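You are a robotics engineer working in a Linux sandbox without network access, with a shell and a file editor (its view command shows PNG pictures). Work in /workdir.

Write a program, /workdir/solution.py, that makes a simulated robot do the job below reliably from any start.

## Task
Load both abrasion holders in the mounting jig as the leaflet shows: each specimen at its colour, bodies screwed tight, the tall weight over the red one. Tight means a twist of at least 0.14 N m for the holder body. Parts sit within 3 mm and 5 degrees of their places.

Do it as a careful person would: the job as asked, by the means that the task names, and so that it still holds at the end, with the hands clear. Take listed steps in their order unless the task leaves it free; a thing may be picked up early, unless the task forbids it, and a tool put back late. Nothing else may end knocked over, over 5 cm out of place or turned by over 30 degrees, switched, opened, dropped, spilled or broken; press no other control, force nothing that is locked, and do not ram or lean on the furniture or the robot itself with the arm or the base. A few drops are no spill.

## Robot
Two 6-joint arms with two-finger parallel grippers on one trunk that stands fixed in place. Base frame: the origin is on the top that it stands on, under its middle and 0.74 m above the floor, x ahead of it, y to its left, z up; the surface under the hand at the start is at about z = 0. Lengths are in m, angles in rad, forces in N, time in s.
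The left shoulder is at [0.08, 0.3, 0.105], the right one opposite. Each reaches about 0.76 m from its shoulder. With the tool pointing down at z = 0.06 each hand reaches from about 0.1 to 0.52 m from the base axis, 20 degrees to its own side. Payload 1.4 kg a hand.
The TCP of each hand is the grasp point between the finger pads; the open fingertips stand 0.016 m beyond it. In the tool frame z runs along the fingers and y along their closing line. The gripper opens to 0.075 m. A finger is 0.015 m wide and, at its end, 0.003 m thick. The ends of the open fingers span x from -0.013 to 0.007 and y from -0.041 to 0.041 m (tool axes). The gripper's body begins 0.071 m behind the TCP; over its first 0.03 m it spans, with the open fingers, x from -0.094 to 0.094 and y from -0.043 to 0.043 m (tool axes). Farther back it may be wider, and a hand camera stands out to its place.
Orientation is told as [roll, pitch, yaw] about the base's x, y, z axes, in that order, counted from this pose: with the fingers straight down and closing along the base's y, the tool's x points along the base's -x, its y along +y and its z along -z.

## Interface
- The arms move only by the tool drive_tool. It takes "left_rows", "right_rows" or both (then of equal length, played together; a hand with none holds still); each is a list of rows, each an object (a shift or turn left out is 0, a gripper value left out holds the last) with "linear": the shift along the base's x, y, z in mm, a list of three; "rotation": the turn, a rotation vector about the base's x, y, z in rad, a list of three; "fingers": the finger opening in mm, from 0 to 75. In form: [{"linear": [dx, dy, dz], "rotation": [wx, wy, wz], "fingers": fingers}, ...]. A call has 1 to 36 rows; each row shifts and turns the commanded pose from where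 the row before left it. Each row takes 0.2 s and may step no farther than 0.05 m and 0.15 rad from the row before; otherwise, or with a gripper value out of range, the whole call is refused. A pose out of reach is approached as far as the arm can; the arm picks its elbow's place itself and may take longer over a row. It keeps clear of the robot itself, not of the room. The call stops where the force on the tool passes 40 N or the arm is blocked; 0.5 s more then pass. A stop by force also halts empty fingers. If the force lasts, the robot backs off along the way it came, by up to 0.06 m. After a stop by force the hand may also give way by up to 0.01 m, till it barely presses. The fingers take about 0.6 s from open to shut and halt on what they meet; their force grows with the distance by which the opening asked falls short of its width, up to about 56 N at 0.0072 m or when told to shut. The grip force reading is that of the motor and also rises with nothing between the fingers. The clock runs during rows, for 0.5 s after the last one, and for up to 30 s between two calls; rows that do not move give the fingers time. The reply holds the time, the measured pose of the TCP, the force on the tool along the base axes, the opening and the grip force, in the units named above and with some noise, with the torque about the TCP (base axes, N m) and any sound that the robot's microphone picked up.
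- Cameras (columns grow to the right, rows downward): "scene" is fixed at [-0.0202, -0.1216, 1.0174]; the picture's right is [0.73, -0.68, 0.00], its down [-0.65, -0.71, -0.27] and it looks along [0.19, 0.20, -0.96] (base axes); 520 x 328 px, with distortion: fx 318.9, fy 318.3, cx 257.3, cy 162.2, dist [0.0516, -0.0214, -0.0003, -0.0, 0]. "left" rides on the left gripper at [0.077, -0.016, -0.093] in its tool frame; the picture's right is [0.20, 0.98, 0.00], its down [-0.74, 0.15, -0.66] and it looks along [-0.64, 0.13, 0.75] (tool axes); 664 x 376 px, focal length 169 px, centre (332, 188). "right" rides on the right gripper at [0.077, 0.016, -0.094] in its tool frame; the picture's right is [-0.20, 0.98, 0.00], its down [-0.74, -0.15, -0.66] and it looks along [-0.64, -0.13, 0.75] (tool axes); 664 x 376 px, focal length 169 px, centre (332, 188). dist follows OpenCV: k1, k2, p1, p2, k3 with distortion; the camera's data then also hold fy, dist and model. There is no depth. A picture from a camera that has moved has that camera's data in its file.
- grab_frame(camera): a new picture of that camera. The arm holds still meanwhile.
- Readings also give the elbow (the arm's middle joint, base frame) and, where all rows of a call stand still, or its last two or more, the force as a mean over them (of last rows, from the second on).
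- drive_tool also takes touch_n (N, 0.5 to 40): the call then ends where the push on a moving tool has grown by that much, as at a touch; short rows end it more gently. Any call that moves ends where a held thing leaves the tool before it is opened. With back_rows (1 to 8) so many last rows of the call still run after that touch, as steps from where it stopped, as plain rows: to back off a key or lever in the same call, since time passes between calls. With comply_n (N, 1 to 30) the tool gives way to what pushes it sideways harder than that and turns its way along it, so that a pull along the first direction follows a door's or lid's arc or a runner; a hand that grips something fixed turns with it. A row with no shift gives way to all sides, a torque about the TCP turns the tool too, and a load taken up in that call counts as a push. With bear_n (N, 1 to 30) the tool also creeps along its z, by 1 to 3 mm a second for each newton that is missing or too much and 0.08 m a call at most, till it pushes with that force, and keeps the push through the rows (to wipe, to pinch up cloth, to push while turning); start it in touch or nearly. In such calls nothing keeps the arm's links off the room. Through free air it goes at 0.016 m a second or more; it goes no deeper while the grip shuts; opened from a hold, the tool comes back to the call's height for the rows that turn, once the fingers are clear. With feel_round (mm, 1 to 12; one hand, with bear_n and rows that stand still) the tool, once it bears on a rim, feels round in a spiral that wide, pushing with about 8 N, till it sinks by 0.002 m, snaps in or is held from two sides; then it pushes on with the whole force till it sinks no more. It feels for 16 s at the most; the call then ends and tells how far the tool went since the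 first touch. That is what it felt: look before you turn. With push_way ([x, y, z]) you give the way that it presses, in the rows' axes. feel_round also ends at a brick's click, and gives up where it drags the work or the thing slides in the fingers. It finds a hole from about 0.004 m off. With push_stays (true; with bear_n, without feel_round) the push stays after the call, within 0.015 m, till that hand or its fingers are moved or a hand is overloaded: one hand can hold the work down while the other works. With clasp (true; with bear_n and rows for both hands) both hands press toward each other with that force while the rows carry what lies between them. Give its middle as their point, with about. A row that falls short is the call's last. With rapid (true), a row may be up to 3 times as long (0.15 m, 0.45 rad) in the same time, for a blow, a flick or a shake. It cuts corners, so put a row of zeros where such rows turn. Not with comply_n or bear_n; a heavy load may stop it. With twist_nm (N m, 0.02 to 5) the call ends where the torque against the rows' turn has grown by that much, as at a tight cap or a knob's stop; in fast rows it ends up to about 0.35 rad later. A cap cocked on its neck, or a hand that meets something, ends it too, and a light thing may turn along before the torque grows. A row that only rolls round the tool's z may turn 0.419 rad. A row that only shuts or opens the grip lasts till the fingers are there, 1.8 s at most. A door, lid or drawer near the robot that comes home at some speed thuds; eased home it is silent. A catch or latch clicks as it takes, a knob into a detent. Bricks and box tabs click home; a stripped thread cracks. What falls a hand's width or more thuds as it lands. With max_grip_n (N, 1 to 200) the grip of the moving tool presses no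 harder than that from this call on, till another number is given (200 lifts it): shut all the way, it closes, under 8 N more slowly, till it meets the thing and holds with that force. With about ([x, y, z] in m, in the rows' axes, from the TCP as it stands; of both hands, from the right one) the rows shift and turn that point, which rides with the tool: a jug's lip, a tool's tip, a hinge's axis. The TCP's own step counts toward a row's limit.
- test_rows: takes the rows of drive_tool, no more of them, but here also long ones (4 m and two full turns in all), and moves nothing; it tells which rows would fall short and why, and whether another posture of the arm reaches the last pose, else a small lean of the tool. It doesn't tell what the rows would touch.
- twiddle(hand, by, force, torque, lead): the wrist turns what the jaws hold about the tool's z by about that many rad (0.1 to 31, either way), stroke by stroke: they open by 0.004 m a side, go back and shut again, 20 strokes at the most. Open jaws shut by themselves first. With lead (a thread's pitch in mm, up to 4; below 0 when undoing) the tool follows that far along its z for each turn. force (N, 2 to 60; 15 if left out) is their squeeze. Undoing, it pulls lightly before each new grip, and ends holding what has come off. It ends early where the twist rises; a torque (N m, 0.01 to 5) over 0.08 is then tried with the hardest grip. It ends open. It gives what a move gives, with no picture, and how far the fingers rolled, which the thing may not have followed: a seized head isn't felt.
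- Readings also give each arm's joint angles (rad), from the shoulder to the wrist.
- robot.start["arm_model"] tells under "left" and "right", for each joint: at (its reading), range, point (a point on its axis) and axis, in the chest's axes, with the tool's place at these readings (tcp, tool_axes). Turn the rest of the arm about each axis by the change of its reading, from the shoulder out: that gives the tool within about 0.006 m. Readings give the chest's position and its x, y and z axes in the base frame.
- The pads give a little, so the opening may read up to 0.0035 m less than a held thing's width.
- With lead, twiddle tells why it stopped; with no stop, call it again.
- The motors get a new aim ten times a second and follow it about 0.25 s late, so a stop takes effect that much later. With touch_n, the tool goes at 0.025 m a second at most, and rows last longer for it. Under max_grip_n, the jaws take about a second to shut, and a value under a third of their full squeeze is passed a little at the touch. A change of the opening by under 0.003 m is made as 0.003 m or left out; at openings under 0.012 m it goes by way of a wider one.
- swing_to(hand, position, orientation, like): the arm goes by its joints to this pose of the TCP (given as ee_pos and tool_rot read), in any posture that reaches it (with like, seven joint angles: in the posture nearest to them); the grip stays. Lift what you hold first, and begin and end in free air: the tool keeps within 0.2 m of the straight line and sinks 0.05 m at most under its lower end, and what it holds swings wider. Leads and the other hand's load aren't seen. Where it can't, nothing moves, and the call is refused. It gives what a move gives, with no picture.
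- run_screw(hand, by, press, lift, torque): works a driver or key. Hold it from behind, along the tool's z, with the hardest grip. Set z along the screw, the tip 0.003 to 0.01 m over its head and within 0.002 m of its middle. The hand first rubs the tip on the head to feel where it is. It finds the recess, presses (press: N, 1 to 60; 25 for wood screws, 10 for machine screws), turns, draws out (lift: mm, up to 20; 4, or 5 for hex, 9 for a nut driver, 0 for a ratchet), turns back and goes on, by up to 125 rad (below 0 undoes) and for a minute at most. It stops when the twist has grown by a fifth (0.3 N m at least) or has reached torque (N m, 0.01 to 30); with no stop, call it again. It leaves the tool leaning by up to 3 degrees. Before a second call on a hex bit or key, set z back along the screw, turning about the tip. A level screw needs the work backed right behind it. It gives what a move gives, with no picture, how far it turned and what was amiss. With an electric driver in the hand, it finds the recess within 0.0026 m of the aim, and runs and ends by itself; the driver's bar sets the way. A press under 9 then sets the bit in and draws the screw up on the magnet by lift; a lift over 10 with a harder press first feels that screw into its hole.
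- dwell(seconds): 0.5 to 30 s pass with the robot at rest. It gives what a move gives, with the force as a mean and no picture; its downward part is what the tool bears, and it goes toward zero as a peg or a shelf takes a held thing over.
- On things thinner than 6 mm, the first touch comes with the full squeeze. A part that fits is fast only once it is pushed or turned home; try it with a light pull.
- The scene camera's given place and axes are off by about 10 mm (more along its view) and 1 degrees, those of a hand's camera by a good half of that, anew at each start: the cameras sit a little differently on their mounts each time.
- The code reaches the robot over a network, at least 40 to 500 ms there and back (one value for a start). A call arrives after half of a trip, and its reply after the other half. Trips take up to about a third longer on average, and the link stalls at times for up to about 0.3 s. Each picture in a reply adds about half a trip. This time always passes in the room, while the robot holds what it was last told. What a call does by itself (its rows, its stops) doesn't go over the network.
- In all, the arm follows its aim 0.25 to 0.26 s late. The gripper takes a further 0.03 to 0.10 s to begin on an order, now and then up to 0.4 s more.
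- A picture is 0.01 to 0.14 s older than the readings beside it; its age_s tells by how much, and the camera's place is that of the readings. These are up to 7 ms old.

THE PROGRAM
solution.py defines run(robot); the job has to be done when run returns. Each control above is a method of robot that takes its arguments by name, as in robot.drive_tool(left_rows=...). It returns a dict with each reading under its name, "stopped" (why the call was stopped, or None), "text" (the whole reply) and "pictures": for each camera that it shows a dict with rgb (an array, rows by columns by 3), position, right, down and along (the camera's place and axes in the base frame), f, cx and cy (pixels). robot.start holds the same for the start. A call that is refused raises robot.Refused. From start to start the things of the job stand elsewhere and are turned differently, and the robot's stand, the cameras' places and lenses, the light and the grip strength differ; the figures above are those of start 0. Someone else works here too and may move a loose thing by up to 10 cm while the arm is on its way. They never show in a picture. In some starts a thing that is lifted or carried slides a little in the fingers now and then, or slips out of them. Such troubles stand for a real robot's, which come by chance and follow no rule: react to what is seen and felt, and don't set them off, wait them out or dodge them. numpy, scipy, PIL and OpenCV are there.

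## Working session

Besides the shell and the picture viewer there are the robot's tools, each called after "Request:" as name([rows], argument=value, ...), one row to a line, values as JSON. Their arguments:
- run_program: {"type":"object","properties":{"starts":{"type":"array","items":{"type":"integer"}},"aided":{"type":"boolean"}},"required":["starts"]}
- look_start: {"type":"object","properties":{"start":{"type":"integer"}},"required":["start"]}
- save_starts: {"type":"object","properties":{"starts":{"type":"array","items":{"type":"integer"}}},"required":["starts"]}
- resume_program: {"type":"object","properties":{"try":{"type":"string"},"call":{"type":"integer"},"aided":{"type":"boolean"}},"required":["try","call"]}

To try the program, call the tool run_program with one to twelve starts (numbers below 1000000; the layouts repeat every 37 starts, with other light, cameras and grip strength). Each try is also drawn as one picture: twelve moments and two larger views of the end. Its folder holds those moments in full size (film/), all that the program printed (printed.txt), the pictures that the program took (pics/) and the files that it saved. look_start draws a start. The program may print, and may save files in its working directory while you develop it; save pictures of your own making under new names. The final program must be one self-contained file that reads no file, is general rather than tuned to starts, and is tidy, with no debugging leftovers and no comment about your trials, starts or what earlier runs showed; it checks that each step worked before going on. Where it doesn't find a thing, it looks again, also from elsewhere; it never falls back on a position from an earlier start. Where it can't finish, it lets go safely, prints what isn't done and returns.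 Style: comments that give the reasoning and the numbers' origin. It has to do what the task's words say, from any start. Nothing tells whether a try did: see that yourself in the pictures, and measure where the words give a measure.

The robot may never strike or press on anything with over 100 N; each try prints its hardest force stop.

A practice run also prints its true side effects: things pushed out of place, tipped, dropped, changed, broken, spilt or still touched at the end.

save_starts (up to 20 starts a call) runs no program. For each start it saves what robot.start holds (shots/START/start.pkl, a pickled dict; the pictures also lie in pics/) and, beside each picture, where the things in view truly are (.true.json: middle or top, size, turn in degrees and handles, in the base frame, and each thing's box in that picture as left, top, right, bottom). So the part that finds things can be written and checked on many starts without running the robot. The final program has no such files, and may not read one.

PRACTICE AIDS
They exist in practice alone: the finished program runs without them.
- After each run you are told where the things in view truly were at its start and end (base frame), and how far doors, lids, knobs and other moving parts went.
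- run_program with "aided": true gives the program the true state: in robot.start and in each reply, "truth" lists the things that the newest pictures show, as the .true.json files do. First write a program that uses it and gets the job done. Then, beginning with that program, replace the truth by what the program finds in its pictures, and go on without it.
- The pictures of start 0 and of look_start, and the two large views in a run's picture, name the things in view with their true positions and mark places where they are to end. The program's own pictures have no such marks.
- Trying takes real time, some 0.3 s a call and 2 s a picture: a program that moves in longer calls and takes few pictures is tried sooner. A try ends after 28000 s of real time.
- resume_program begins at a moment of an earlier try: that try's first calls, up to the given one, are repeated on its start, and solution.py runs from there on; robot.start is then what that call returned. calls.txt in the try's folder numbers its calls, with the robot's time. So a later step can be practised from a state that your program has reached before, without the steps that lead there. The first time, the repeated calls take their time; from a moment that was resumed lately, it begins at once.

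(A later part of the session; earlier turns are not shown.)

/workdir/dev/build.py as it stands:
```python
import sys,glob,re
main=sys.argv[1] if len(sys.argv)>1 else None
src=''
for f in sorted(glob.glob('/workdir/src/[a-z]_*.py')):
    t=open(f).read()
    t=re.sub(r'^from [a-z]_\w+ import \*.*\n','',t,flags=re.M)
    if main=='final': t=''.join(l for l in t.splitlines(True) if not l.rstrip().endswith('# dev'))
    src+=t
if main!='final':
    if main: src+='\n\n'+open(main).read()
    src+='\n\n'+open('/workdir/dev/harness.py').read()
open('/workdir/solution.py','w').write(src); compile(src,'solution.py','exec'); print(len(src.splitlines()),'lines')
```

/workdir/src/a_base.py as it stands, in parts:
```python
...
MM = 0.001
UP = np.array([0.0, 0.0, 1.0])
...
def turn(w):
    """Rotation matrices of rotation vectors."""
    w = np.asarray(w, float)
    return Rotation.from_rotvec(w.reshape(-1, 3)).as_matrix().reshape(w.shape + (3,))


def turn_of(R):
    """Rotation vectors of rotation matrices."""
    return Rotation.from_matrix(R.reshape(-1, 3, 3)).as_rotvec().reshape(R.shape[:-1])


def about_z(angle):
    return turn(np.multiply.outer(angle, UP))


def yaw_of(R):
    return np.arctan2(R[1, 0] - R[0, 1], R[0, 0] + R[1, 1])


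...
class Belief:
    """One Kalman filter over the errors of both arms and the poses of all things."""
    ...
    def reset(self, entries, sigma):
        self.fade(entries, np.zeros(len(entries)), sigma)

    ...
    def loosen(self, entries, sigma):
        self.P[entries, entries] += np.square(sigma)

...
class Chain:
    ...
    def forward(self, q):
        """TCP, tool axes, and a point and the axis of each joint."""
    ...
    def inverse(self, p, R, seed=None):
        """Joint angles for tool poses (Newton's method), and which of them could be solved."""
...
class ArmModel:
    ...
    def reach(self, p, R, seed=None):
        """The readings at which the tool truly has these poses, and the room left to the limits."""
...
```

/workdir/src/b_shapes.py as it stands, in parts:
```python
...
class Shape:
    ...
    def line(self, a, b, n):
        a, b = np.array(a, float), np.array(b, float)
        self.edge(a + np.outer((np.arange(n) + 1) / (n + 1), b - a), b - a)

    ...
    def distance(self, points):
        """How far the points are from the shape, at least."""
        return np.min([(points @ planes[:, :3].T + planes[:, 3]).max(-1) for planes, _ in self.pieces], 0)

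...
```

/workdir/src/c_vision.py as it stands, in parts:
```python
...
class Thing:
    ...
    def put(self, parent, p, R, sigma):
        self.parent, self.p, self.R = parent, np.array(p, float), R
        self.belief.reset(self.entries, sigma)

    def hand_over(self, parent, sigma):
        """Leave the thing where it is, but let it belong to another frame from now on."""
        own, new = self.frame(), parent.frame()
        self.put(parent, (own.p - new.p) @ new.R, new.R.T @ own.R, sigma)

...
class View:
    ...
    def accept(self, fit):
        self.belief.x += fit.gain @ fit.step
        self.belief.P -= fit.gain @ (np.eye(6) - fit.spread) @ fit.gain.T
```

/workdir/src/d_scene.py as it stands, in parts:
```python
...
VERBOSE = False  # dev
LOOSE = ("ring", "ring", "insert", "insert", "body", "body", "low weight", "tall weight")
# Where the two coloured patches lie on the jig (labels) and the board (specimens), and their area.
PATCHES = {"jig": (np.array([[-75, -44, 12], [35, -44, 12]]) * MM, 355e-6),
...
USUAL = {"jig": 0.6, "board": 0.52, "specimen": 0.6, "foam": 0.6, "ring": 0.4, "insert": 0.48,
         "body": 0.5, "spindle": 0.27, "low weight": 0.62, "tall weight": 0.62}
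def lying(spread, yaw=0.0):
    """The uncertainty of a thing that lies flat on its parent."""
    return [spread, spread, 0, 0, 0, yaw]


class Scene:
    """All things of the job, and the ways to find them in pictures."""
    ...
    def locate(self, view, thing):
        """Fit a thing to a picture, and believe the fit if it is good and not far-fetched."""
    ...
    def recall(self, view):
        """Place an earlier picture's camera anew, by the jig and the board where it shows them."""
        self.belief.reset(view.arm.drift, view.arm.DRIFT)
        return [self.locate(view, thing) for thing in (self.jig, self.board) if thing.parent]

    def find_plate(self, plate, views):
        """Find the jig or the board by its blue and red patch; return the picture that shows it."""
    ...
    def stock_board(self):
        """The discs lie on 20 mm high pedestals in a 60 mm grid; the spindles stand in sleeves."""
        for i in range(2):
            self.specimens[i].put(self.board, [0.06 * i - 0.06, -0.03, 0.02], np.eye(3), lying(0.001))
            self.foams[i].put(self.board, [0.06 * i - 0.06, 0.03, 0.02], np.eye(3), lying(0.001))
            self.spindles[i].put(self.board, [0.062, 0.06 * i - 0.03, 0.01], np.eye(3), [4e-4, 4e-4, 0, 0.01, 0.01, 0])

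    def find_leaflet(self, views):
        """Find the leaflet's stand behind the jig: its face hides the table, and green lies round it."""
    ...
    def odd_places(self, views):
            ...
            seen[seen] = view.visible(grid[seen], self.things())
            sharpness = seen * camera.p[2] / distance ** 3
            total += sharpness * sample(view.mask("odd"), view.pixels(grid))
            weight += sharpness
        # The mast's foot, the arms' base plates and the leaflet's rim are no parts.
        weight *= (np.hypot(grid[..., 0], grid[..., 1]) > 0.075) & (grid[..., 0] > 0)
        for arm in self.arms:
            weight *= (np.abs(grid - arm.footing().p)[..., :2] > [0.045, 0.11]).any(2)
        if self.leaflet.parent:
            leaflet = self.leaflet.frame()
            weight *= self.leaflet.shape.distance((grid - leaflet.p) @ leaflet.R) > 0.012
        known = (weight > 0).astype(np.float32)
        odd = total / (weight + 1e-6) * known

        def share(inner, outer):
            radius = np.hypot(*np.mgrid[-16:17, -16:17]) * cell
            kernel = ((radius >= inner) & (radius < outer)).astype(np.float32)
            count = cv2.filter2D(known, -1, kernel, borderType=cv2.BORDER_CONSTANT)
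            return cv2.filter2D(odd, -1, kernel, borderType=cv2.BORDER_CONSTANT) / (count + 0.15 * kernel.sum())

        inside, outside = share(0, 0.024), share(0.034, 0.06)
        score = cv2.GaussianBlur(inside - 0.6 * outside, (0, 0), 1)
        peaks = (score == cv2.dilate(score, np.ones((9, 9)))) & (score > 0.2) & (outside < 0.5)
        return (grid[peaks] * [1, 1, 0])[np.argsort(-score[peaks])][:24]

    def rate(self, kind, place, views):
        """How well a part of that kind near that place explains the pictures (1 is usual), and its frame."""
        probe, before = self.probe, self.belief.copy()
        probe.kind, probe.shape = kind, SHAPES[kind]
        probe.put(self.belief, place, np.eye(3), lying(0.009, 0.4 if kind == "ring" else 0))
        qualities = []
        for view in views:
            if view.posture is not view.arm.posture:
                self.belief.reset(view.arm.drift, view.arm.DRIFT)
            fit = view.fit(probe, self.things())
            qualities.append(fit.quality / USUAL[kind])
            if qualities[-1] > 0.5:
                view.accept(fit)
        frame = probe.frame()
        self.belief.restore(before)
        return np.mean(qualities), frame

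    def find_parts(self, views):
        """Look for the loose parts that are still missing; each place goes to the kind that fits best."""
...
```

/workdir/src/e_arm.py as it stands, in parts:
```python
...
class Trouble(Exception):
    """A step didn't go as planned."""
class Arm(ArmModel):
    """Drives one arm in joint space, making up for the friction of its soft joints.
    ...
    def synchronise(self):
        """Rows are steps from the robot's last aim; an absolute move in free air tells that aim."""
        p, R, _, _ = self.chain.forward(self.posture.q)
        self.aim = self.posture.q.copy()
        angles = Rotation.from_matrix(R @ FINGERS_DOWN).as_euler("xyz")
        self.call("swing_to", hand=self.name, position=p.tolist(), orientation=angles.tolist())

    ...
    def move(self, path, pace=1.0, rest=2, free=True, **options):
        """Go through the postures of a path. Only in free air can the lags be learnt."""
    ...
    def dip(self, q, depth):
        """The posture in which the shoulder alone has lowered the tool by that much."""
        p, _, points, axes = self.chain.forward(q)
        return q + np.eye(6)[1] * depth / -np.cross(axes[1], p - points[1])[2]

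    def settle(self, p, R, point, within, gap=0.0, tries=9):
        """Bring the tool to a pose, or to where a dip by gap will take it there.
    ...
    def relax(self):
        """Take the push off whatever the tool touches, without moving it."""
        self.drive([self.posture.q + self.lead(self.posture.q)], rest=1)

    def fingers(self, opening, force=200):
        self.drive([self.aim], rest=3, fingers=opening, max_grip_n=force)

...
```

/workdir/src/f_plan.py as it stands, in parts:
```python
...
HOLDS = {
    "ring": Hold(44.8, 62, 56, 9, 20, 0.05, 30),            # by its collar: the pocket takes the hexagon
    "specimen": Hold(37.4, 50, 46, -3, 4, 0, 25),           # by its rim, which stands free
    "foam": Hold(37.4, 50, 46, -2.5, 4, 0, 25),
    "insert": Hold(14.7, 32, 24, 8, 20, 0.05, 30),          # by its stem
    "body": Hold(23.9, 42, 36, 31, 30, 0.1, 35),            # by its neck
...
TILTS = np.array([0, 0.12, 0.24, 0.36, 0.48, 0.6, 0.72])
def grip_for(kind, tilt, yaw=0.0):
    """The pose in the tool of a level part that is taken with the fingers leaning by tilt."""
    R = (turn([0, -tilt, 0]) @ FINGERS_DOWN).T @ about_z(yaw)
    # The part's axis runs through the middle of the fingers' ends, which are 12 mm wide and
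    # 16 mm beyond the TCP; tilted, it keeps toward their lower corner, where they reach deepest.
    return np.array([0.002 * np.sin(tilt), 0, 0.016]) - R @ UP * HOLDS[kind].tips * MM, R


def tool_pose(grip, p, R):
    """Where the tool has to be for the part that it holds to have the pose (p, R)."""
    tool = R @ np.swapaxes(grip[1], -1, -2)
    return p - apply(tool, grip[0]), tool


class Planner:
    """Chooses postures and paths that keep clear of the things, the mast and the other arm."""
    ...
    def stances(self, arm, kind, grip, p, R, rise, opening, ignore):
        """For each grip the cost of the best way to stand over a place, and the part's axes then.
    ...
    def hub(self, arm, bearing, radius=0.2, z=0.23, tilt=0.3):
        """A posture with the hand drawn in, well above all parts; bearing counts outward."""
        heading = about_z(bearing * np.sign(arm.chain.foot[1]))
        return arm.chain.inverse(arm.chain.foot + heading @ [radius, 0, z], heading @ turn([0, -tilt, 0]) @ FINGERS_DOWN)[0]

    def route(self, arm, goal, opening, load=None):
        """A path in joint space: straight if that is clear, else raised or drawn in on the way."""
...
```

View /workdir/tmp/a.png

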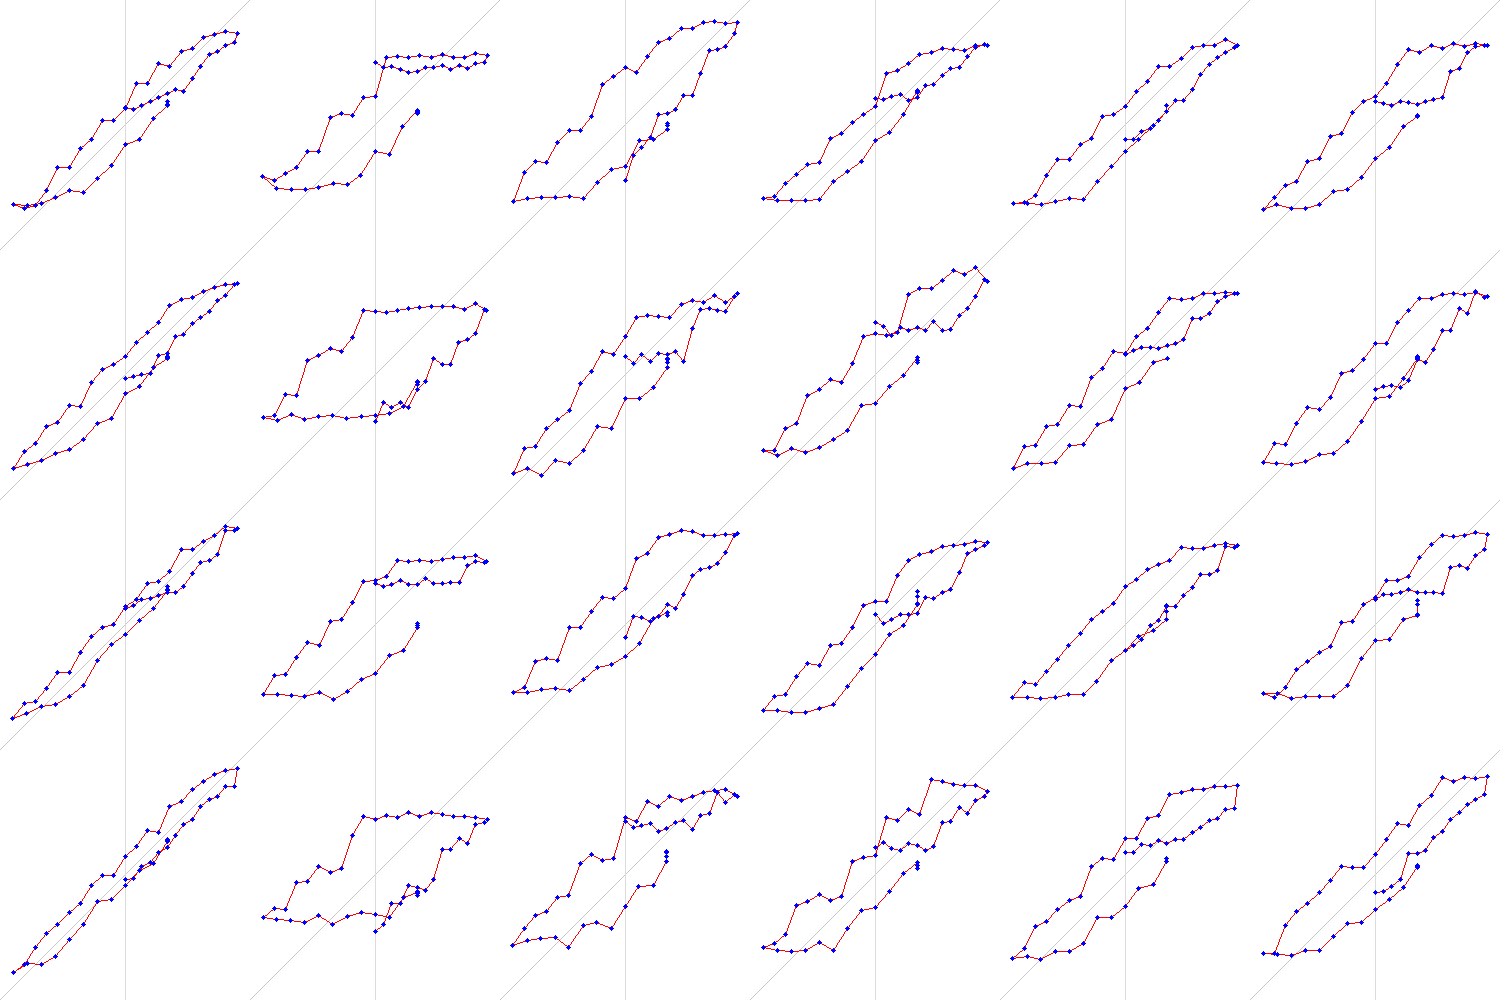

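```bash
cd /workdir; python - <<'E'
s=open('/workdir/src/d_scene.py').read()
i=s.index("        if self.leaflet.parent:\n            leaflet");j=s.index("        known = (weight > 0)")
s=s[:i]+'''        room = np.ones(grid.shape[:2])
        for thing in (self.leaflet, self.jig, self.board):
            if thing.parent:
                frame = thing.frame()
                room = np.minimum(room, thing.shape.distance((grid * [1, 1, 0.5] - frame.p) @ frame.R) - 0.006 * (thing is self.leaflet))
        weight *= room > 0.006
'''+s[j:]
s=s.replace("& (score > 0.2) & (outside < 0.5)","& (score > 0.2) & (outside < 0.5) & (room > 0.012)")
s=s.replace("qualities.append(fit.quality / USUAL[kind])","qualities.append(fit.quality / USUAL[kind] * min(1, fit.points / 45))")
open('/workdir/src/d_scene.py','w').write(s)
E
cat > src/g_job.py <<'E'
from f_plan import *  # dev


# ---------------------------------------------------------------------------- the job

# Where each kind belongs, in mm over the underside of the ring (the ring itself: over the
# pocket's floor): the height of its underside when it is home, and when it meets what guides it.
Seat = namedtuple("Seat", "home entry")
SEATS = {
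    "ring": Seat(0, 5.8),
    "specimen": Seat(1.6, 19),
    "foam": Seat(3.6, 18.5),
    "insert": Seat(6.6, 16),
    "body": Seat(10, 16),
    "spindle": Seat(27, 54),
    "low weight": Seat(81, 122),
    "tall weight": Seat(81, 122),
}
SURVEY = ((1.1, 0.2, 0.23, 0.3), (0.45, 0.2, 0.23, 0.3), (-0.15, 0.2, 0.23, 0.3), (-0.65, 0.2, 0.23, 0.3),
          (-1.1, 0.2, 0.23, 0.3), (-1.1, 0.17, 0.16, 0), (-0.35, 0.17, 0.16, 0), (0.5, 0.17, 0.16, 0))
PARKED = 0.9


class Job:
    def __init__(self, robot):
        self.belief = Belief()
        self.arms = [Arm(robot, name, self.belief) for name in ("left", "right")]
        self.scene = Scene(self.belief, self.arms)
        self.planner = Planner(self.scene, self.arms)
        self.stacks = [[], []]      # what has been put at each of the jig's two places

    # ------------------------------------------------------------------------ getting about

    def travel(self, arm, goal, opening=None):
        for other in self.arms:
            if other is not arm and not other.parked:
                self.park(other)
        load = None
        if arm.held:
            load = arm.held.shape.corners[::3] @ arm.held.R.T + arm.held.p
        path = self.planner.route(arm, goal, max(arm.posture.opening, opening or 0), load)
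        arm.parked = False
        arm.move(path, rest=4, fingers=opening)

    def park(self, arm):
        arm.move(self.planner.route(arm, self.planner.hub(arm, PARKED), arm.posture.opening))
        arm.parked = True

    def look(self, arm, *things):
        """Take a picture, place the camera by jig and board, and tell which of the things it shows."""
        view = arm.look()
        for plate in (self.scene.jig, self.scene.board):
            if plate.parent:
                self.scene.locate(view, plate)
        return view, [self.scene.locate(view, thing) for thing in things]

    # ------------------------------------------------------------------------ the survey

    def wake(self, arm):
        """Lift the hand straight over the spindles that it may straddle, then draw it in."""
        p, R, _, _ = arm.chain.forward(arm.posture.q)
        away = p - arm.chain.foot
        bearing = np.arctan2(away[1], away[0])
        for tilt in (0.3, 0.45, 0.15, 0.6, 0):
            leaning = turn(about_z(bearing) @ [0, -tilt, 0]) @ R
            if arm.chain.room(arm.chain.inverse(np.r_[p[:2], 0.18], leaning, arm.posture.q)[0]) > 0.05:
                break
        arm.move(arm.line(np.r_[p[:2], 0.18], leaning))
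        arm.synchronise()
        arm.move([self.planner.hub(arm, bearing * np.sign(arm.chain.foot[1])), self.planner.hub(arm, PARKED)])
        arm.parked = True

    def measure_fingers(self, view):
        for finger in view.hand[:2]:
            fit = view.fit(finger)
            if fit.quality > 0.4:
                view.accept(fit)

    def survey(self):
        scene, views = self.scene, []
        for arm in self.arms:
            self.wake(arm)
        for arm in self.arms:
            own = []
            for pose, opening in zip(SURVEY, (75, 50, 25, 25, 50, 25, 25, 75)):
                arm.move([self.planner.hub(arm, *pose)], rest=4, fingers=opening * MM)
                own.append(arm.look())
                self.measure_fingers(own[-1])
            arm.move([self.planner.hub(arm, PARKED)])
            first = scene.find_plate(scene.jig, own)
            if not first:
                raise Trouble("the jig isn't found")
            for view in sorted(own, key=lambda view: np.abs(view.posture.q - first.posture.q).sum()):
                scene.recall(view)
            views += own
        if not scene.find_plate(scene.board, views):
            raise Trouble("the board isn't found")
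        scene.stock_board()
        for view in views:
            scene.recall(view)
        scene.find_leaflet(views)
        scene.find_parts(views)
        for arm in self.arms:
            self.belief.reset(arm.drift, arm.DRIFT)

    # ------------------------------------------------------------------------ one part

    def seat(self, kind, station, height):
        """The pose, at a height in mm, over one of the jig's places."""
        if kind == "ring":
            base = self.scene.jig.frame()
            return base.p + base.R @ np.array([110 * station - 55, 8, 11 + height]) * MM, base.R
        under = self.stacks[station][-1] if kind in ("spindle", "low weight", "tall weight") else self.stacks[station][0]
        ring, guide = self.stacks[station][0].frame(), under.frame()
        up = guide.R[:, 2]
        return guide.p + up * (ring.p[2] + height * MM - guide.p[2]), ring.R

    def choose(self, part, station):
        """The arm and the grip that suit both the part's place and its seat."""
        kind, hold, seat = part.kind, HOLDS[part.kind], SEATS[part.kind]
        pairs = [grip_for(kind, tilt, yaw) for tilt in TILTS for yaw in (np.radians([0, 15, 30, 45]) if kind == "ring" else [0])]
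        grips = tuple(np.array(column) for column in zip(*pairs))
        frame, best = part.frame(), (np.inf,)
        low = max(seat.home, 19) if kind in ("specimen", "foam") else seat.home
        for arm in self.arms:
            take, turned = self.planner.stances(arm, kind, grips, frame.p, frame.R, hold.lift * MM, hold.wide * MM, [part])
            give, _ = self.planner.stances(arm, kind, grips, *self.seat(kind, station, low), (seat.entry + 20 - low) * MM,
                                           hold.narrow * MM, self.stacks[station])
            i = (take + give).argmin()
            if take[i] + give[i] < best[0]:
                best = take[i] + give[i], arm, pairs[i], yaw_of(frame.R.T @ turned[i]), take[i], give[i], TILTS[i * len(TILTS) // len(pairs)]
        print("  choose", kind, station, best[0], best[1:] and (best[1].name, np.round(best[4:], 2)))  # dev
        if len(best) == 1:
            raise Trouble(f"no arm can take the {kind} to its place")
        return best[1:4]

    def pick(self, arm, part, grip, yaw):
        hold = HOLDS[part.kind]

        def pose(rise):
            frame = part.frame()
            return tool_pose(grip, frame.p + rise * UP, about_z(yaw_of(frame.R) + yaw))

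        self.travel(arm, arm.reach(*pose(hold.lift * MM))[0], hold.wide * MM)
        for rise in (hold.lift * MM, 0.012):
            if rise < hold.lift * MM:
                arm.move(arm.line(*pose(rise)), pace=0.5, rest=3)
            view, (seen,) = self.look(arm, part)
            if not seen:
                raise Trouble(f"the {part.kind} isn't where it was")
        arm.move(arm.line(*pose(0.003)), pace=0.4, rest=3)
        arm.settle(*pose(0), part.frame().p + UP * hold.tips * MM, (0.0012, 0.0014, 0.03, 0.06))
        self.look(arm, part)
        arm.fingers(0, hold.force)
        print("   gripped", part.kind, arm.posture.opening, arm.reply[arm.name + "_finger_force"])  # dev
        if abs(arm.posture.opening - hold.width * MM) > 0.005:
            arm.fingers(hold.wide * MM)
            raise Trouble(f"the fingers didn't close on the {part.kind}")
        self.take_hold(arm, part)
        tool = arm.frame()
        arm.move(arm.line(tool.p + hold.lift * MM * UP, tool.R), pace=0.5, rest=3)
        self.look(arm, part)

    def take_hold(self, arm, part):
        part.hand_over(arm, [0.001, 0.0003, 0.001, 0.008, 0.02, 0.03 * (part.kind == "ring")])
        # Closing has brought the gripped place to the middle between the fingers.
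        part.p[1] -= (part.p + part.R @ UP * (HOLDS[part.kind].tips + 4) * MM)[1]
        arm.held = part
        arm.posture = arm.posture._replace(payload=HOLDS[part.kind].mass)

    def in_hand(self, arm):
        tool, own = arm.frame(), arm.held.frame()
        return (own.p - tool.p) @ tool.R, tool.R.T @ own.R

    def height(self, part, station):
        """How high (mm) the part is over its station's floor."""
        return (part.frame().p - self.seat(part.kind, station, 0)[0])[2] / MM

    def place(self, arm, station):
        part, stack = arm.held, self.stacks[station]
        kind, hold, seat = part.kind, HOLDS[part.kind], SEATS[part.kind]
        disc = kind in ("specimen", "foam")
        low = seat.entry if disc else seat.home
        p, R = self.seat(kind, station, low)
        cost, turned = self.planner.stances(arm, kind, tuple(g[None] for g in self.in_hand(arm)), p, R,
                                            (seat.entry + 20 - low) * MM, hold.narrow * MM, stack)
        if np.isinf(cost[0]):
            raise Trouble(f"the {kind} can't be brought to its place as it is held")
        yaw = yaw_of(R.T @ turned[0])

        def pose(height):
            p, R = self.seat(kind, station, height)
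            return tool_pose(self.in_hand(arm), p, about_z(yaw_of(R) + yaw))

        self.travel(arm, arm.reach(*pose(seat.entry + 20))[0])
        self.look(arm, part, *stack[-1:])
        arm.move(arm.line(*pose(seat.entry + 8)), pace=0.4, rest=3)
        for _ in range(4):
            self.look(arm, part)
            already, _ = arm.settle(*pose(seat.entry), self.seat(kind, station, seat.entry)[0],
                                    (0.0005, 0.003, 0.025, 0.025 if kind == "ring" else 0.2), gap=0.006)
            if already:
                break
        depth = (self.height(part, station) - seat.entry + (0 if disc else 4)) * MM
        arm.move([arm.dip(arm.posture.q, depth + 0.002)], pace=0.15, rest=3, free=False)
        print("   dipped", kind, self.height(part, station), (part.frame().p - self.seat(kind, station, 0)[0])[:2] / MM)  # dev
        if not disc:
            tool = arm.frame()
            arm.move(arm.line(tool.p - (self.height(part, station) - seat.home + 6) * MM * UP, tool.R), pace=0.2, rest=3, free=False)
            print("   pressed", kind, self.height(part, station), (part.frame().p - self.seat(kind, station, 0)[0])[:2] / MM)  # dev
        self.look(arm, part)
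        arm.posture = arm.posture._replace(payload=0.0)
        arm.relax()
        arm.fingers(hold.narrow * MM)
        arm.held = None
        if disc:
            part.put(stack[0], [0, 0, seat.home * MM], np.eye(3), [5e-4, 5e-4, 0.002, 0.05, 0.05, 0])
        elif kind == "ring":
            part.put(self.scene.jig, np.array([110 * station - 55, 8, 11]) * MM, np.eye(3), [0.001, 0.001, 0.001, 0.02, 0.02, 0.04])
        else:
            part.put(stack[0], [0, 0, seat.home * MM], np.eye(3), [5e-4, 5e-4, 0.003, 0.02, 0.02, 0])
        stack.append(part)
        tool = arm.frame()
        arm.move(arm.line(tool.p + (seat.entry + 20 - low) * MM * UP, tool.R), pace=0.5, rest=3)
        self.belief.loosen(stack[0].entries, lying(0.001, 0.02))
        self.look(arm, *dict.fromkeys([stack[0], part]))
        print("   placed", kind, self.height(part, station), (part.frame().p - self.seat(kind, station, 0)[0])[:2] / MM, turn_of(part.frame().R @ about_z(-yaw_of(part.frame().R))))  # dev

    def load(self, part, station):
        arm, grip, yaw = self.choose(part, station)
        self.pick(arm, part, grip, yaw)
        self.place(arm, station)


def run(robot):
    job = Job(robot)
    job.survey()
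E
cat > tmp/m1.py <<'E'
VERBOSE=True
np.set_printoptions(precision=3,suppress=True,linewidth=200)
def run(robot):
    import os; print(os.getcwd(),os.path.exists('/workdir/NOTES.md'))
    job=Job(robot); job.survey(); S=job.scene
    for kind in('ring','specimen','foam','insert'):
        parts={'specimen':S.specimens,'foam':S.foams}.get(kind) or sorted([p for p in S.loose if p.kind==kind],key=lambda p:-p.frame().p[1])
        for s in(0,1):
            print('==',kind,s,len(LOG)); job.load(parts[s],s)
    for a in job.arms: job.park(a)
E
python dev/build.py tmp/m1.py
```

```text
1459 lines
```

Request:
run_program(starts=[0], aided=true)

```text
start 0: the program ran to its end; ended at 95 s after 50 calls; force stops 0; side effects: ab ring is still touched; picture: runs/010_start0/film.png
truly, at the start (base frame, m): blue specimen disc middle [0.353, 0.408, 0.021], turned -91.0 degrees; foam disc middle [0.413, 0.407, 0.022], turned -91.0 degrees; holder insert middle [0.186, -0.195, 0.01], turned 155.0 degrees; holder spindle middle [0.35, 0.286, 0.058], turned -91.0 degrees; low loading weight middle [0.38, -0.102, 0.01], turned -99.0 degrees; holder ring middle [0.145, 0.185, 0.008], turned -128.0 degrees; red specimen disc middle [0.352, 0.348, 0.021], turned -91.0 degrees; foam disc middle [0.412, 0.347, 0.022], turned -91.0 degrees; holder insert middle [0.144, 0.032, 0.01], turned 72.0 degrees; holder spindle middle [0.41, 0.285, 0.058], turned -91.0 degrees; tall loading weight middle [0.294, -0.097, 0.016], turned -47.0 degrees; holder body middle [0.17, -0.076, 0.024], turned -55.0 degrees; holder body middle [0.369, 0.017, 0.024], turned 97.0 degrees; specimen board middle [0.382, 0.347, 0.017], turned -91.0 degrees; leaflet middle [0.579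, 0.11, 0.133], turned -90.0 degrees
truly, at the end (base frame, m): holder ring middle [0.172, 0.379, 0.036], turned -179.0 degrees; blue specimen disc middle [0.353, 0.408, 0.021], turned -91.0 degrees; foam disc middle [0.413, 0.407, 0.022], turned -91.0 degrees; holder insert middle [0.186, -0.195, 0.01], turned 155.0 degrees; holder spindle middle [0.35, 0.286, 0.058], turned -91.0 degrees; low loading weight middle [0.38, -0.102, 0.01], turned -99.0 degrees; holder ring middle [0.145, 0.185, 0.008], turned -128.0 degrees; red specimen disc middle [0.352, 0.348, 0.021], turned -91.0 degrees; foam disc middle [0.412, 0.347, 0.022], turned -91.0 degrees; holder insert middle [0.144, 0.032, 0.01], turned 72.0 degrees; holder spindle middle [0.41, 0.285, 0.058], turned -91.0 degrees; tall loading weight middle [0.294, -0.097, 0.016], turned -47.0 degrees; holder body middle [0.17, -0.076, 0.024], turned -55.0 degrees; holder body middle [0.369, 0.017, 0.024], turned 97.0 degrees; specimen board middle [0.382, 0.347, 0.017], turned -91.0 degrees
85 0.8 False
      fit jig 0.67 163 0.4 True
      fit board 0.57 133 0.8 True
      fit jig 0.63 197 0.5 True
      fit board 0.55 122 1.6 True
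      fit jig 0.59 329 0.5 True
      fit board 0.49 167 0.3 True
      fit jig 0.60 299 0.6 True
      fit board 0.44 159 0.3 True
      fit jig 0.59 149 0.7 True
      fit board 0.56 67 0.6 False
      fit jig 0.63 331 0.7 True
      fit board 0.57 166 1.3 True
   find body 1.1 [ 0.171 -0.074  0.   ] True
   find ring 1.08 [0.164 0.384 0.   ] True
   find ring 1.08 [0.141 0.187 0.   ] True
   find tall weight 1.06 [ 0.296 -0.092  0.   ] True
   find insert 1.05 [ 0.189 -0.193  0.   ] True
   find insert 0.95 [0.143 0.035 0.   ] True
   find low weight 0.9 [ 0.384 -0.095  0.   ] True
   find body 0.9 [0.368 0.024 0.   ] True
   find ring 0.48 [ 0.705 -0.42   0.   ] False
   find ring 0.46 [0.424 0.742 0.   ] False
   find low weight 0.41 [0.12  0.732 0.   ] False
   find low weight 0.39 [ 0.7   -0.364  0.   ] False
   find ring 0.39 [ 0.708 -0.304  0.   ] False
   find ring 0.37 [ 0.708 -0.232  0.   ] False
   find ring 0.36 [0.028 0.36  0.   ] False
   find ring 0.33 [ 0.696 -0.116  0.   ] False
   find insert 0.32 [0.692 0.372 0.   ] False
   find ring 0.31 [ 0.    -0.076  0.   ] False
   find insert 0.29 [0.692 0.448 0.   ] False
   find ring 0.28 [0.024 0.732 0.   ] False
   find insert 0.26 [0.244 0.736 0.   ] False
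   find ring 0.26 [0.32  0.736 0.   ] False
== ring 0 40
  choose ring 0 2.412115419850691 ('left', array([0.54, 1.87, 0.  ]))
      fit board 0.70 63 2.2 False
      fit ring 0.44 158 1.4 True
      fit board 0.69 53 2.1 False
      fit ring 0.43 152 1.6 True
      settle left [ 0.1 -0.1 -2.2 -0.5 -0.3  0.8]
      settle left [-0.3 -0.5  0.2  5.7 -5.4  0.8]
      fit board 0.72 47 1.8 False
      fit ring 0.46 148 1.5 True
   gripped ring 0.044 15.9
      fit board 0.70 58 0.9 False
      fit ring 0.45 126 1.7 True
Traceback (most recent call last):
  File "solution.py", line 1455, in run
    _run(Logged())
    ~~~~^^^^^^^^^^
  File "solution.py", line 1428, in run
    print('==',kind,s,len(LOG)); job.load(parts[s],s)
                                 ~~~~~~~~^^^^^^^^^^^^
  File "solution.py", line 1412, in load
    self.place(arm, station)
    ~~~~~~~~~~^^^^^^^^^^^^^^
  File "solution.py", line 1368, in place
    raise Trouble(f"the {kind} can't be brought to its place as it is held")
<run_path>.Trouble: the ring can't be brought to its place as it is held

calls 50 pictures 20 real 79s cpu 19s
```

```bash
cd /workdir && ls && wc -l src/*.py dev/*.py && head -5 runs/010_start0/printed.txt
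```

```text
dev
pics
runs
shots
solution.py
src
start0
tmp
  251 src/a_base.py
  185 src/b_shapes.py
  279 src/c_vision.py
  179 src/d_scene.py
  172 src/e_arm.py
  120 src/f_plan.py
  237 src/g_job.py
   43 dev/arm0.py
   59 dev/ba.py
   22 dev/base.py
   12 dev/build.py
   31 dev/edge0.py
   28 dev/harness.py
   72 dev/jigfit.py
   29 dev/kin.py
   41 dev/tools.py
   22 dev/util.py
   35 dev/zoom.py
 1817 total
/workdir/runs/010_start0 True
      fit jig 0.61 300 1.3 True
      fit jig 0.61 301 0.3 True
      fit jig 0.63 330 1.6 True
      fit jig 0.62 330 1.9 True
```

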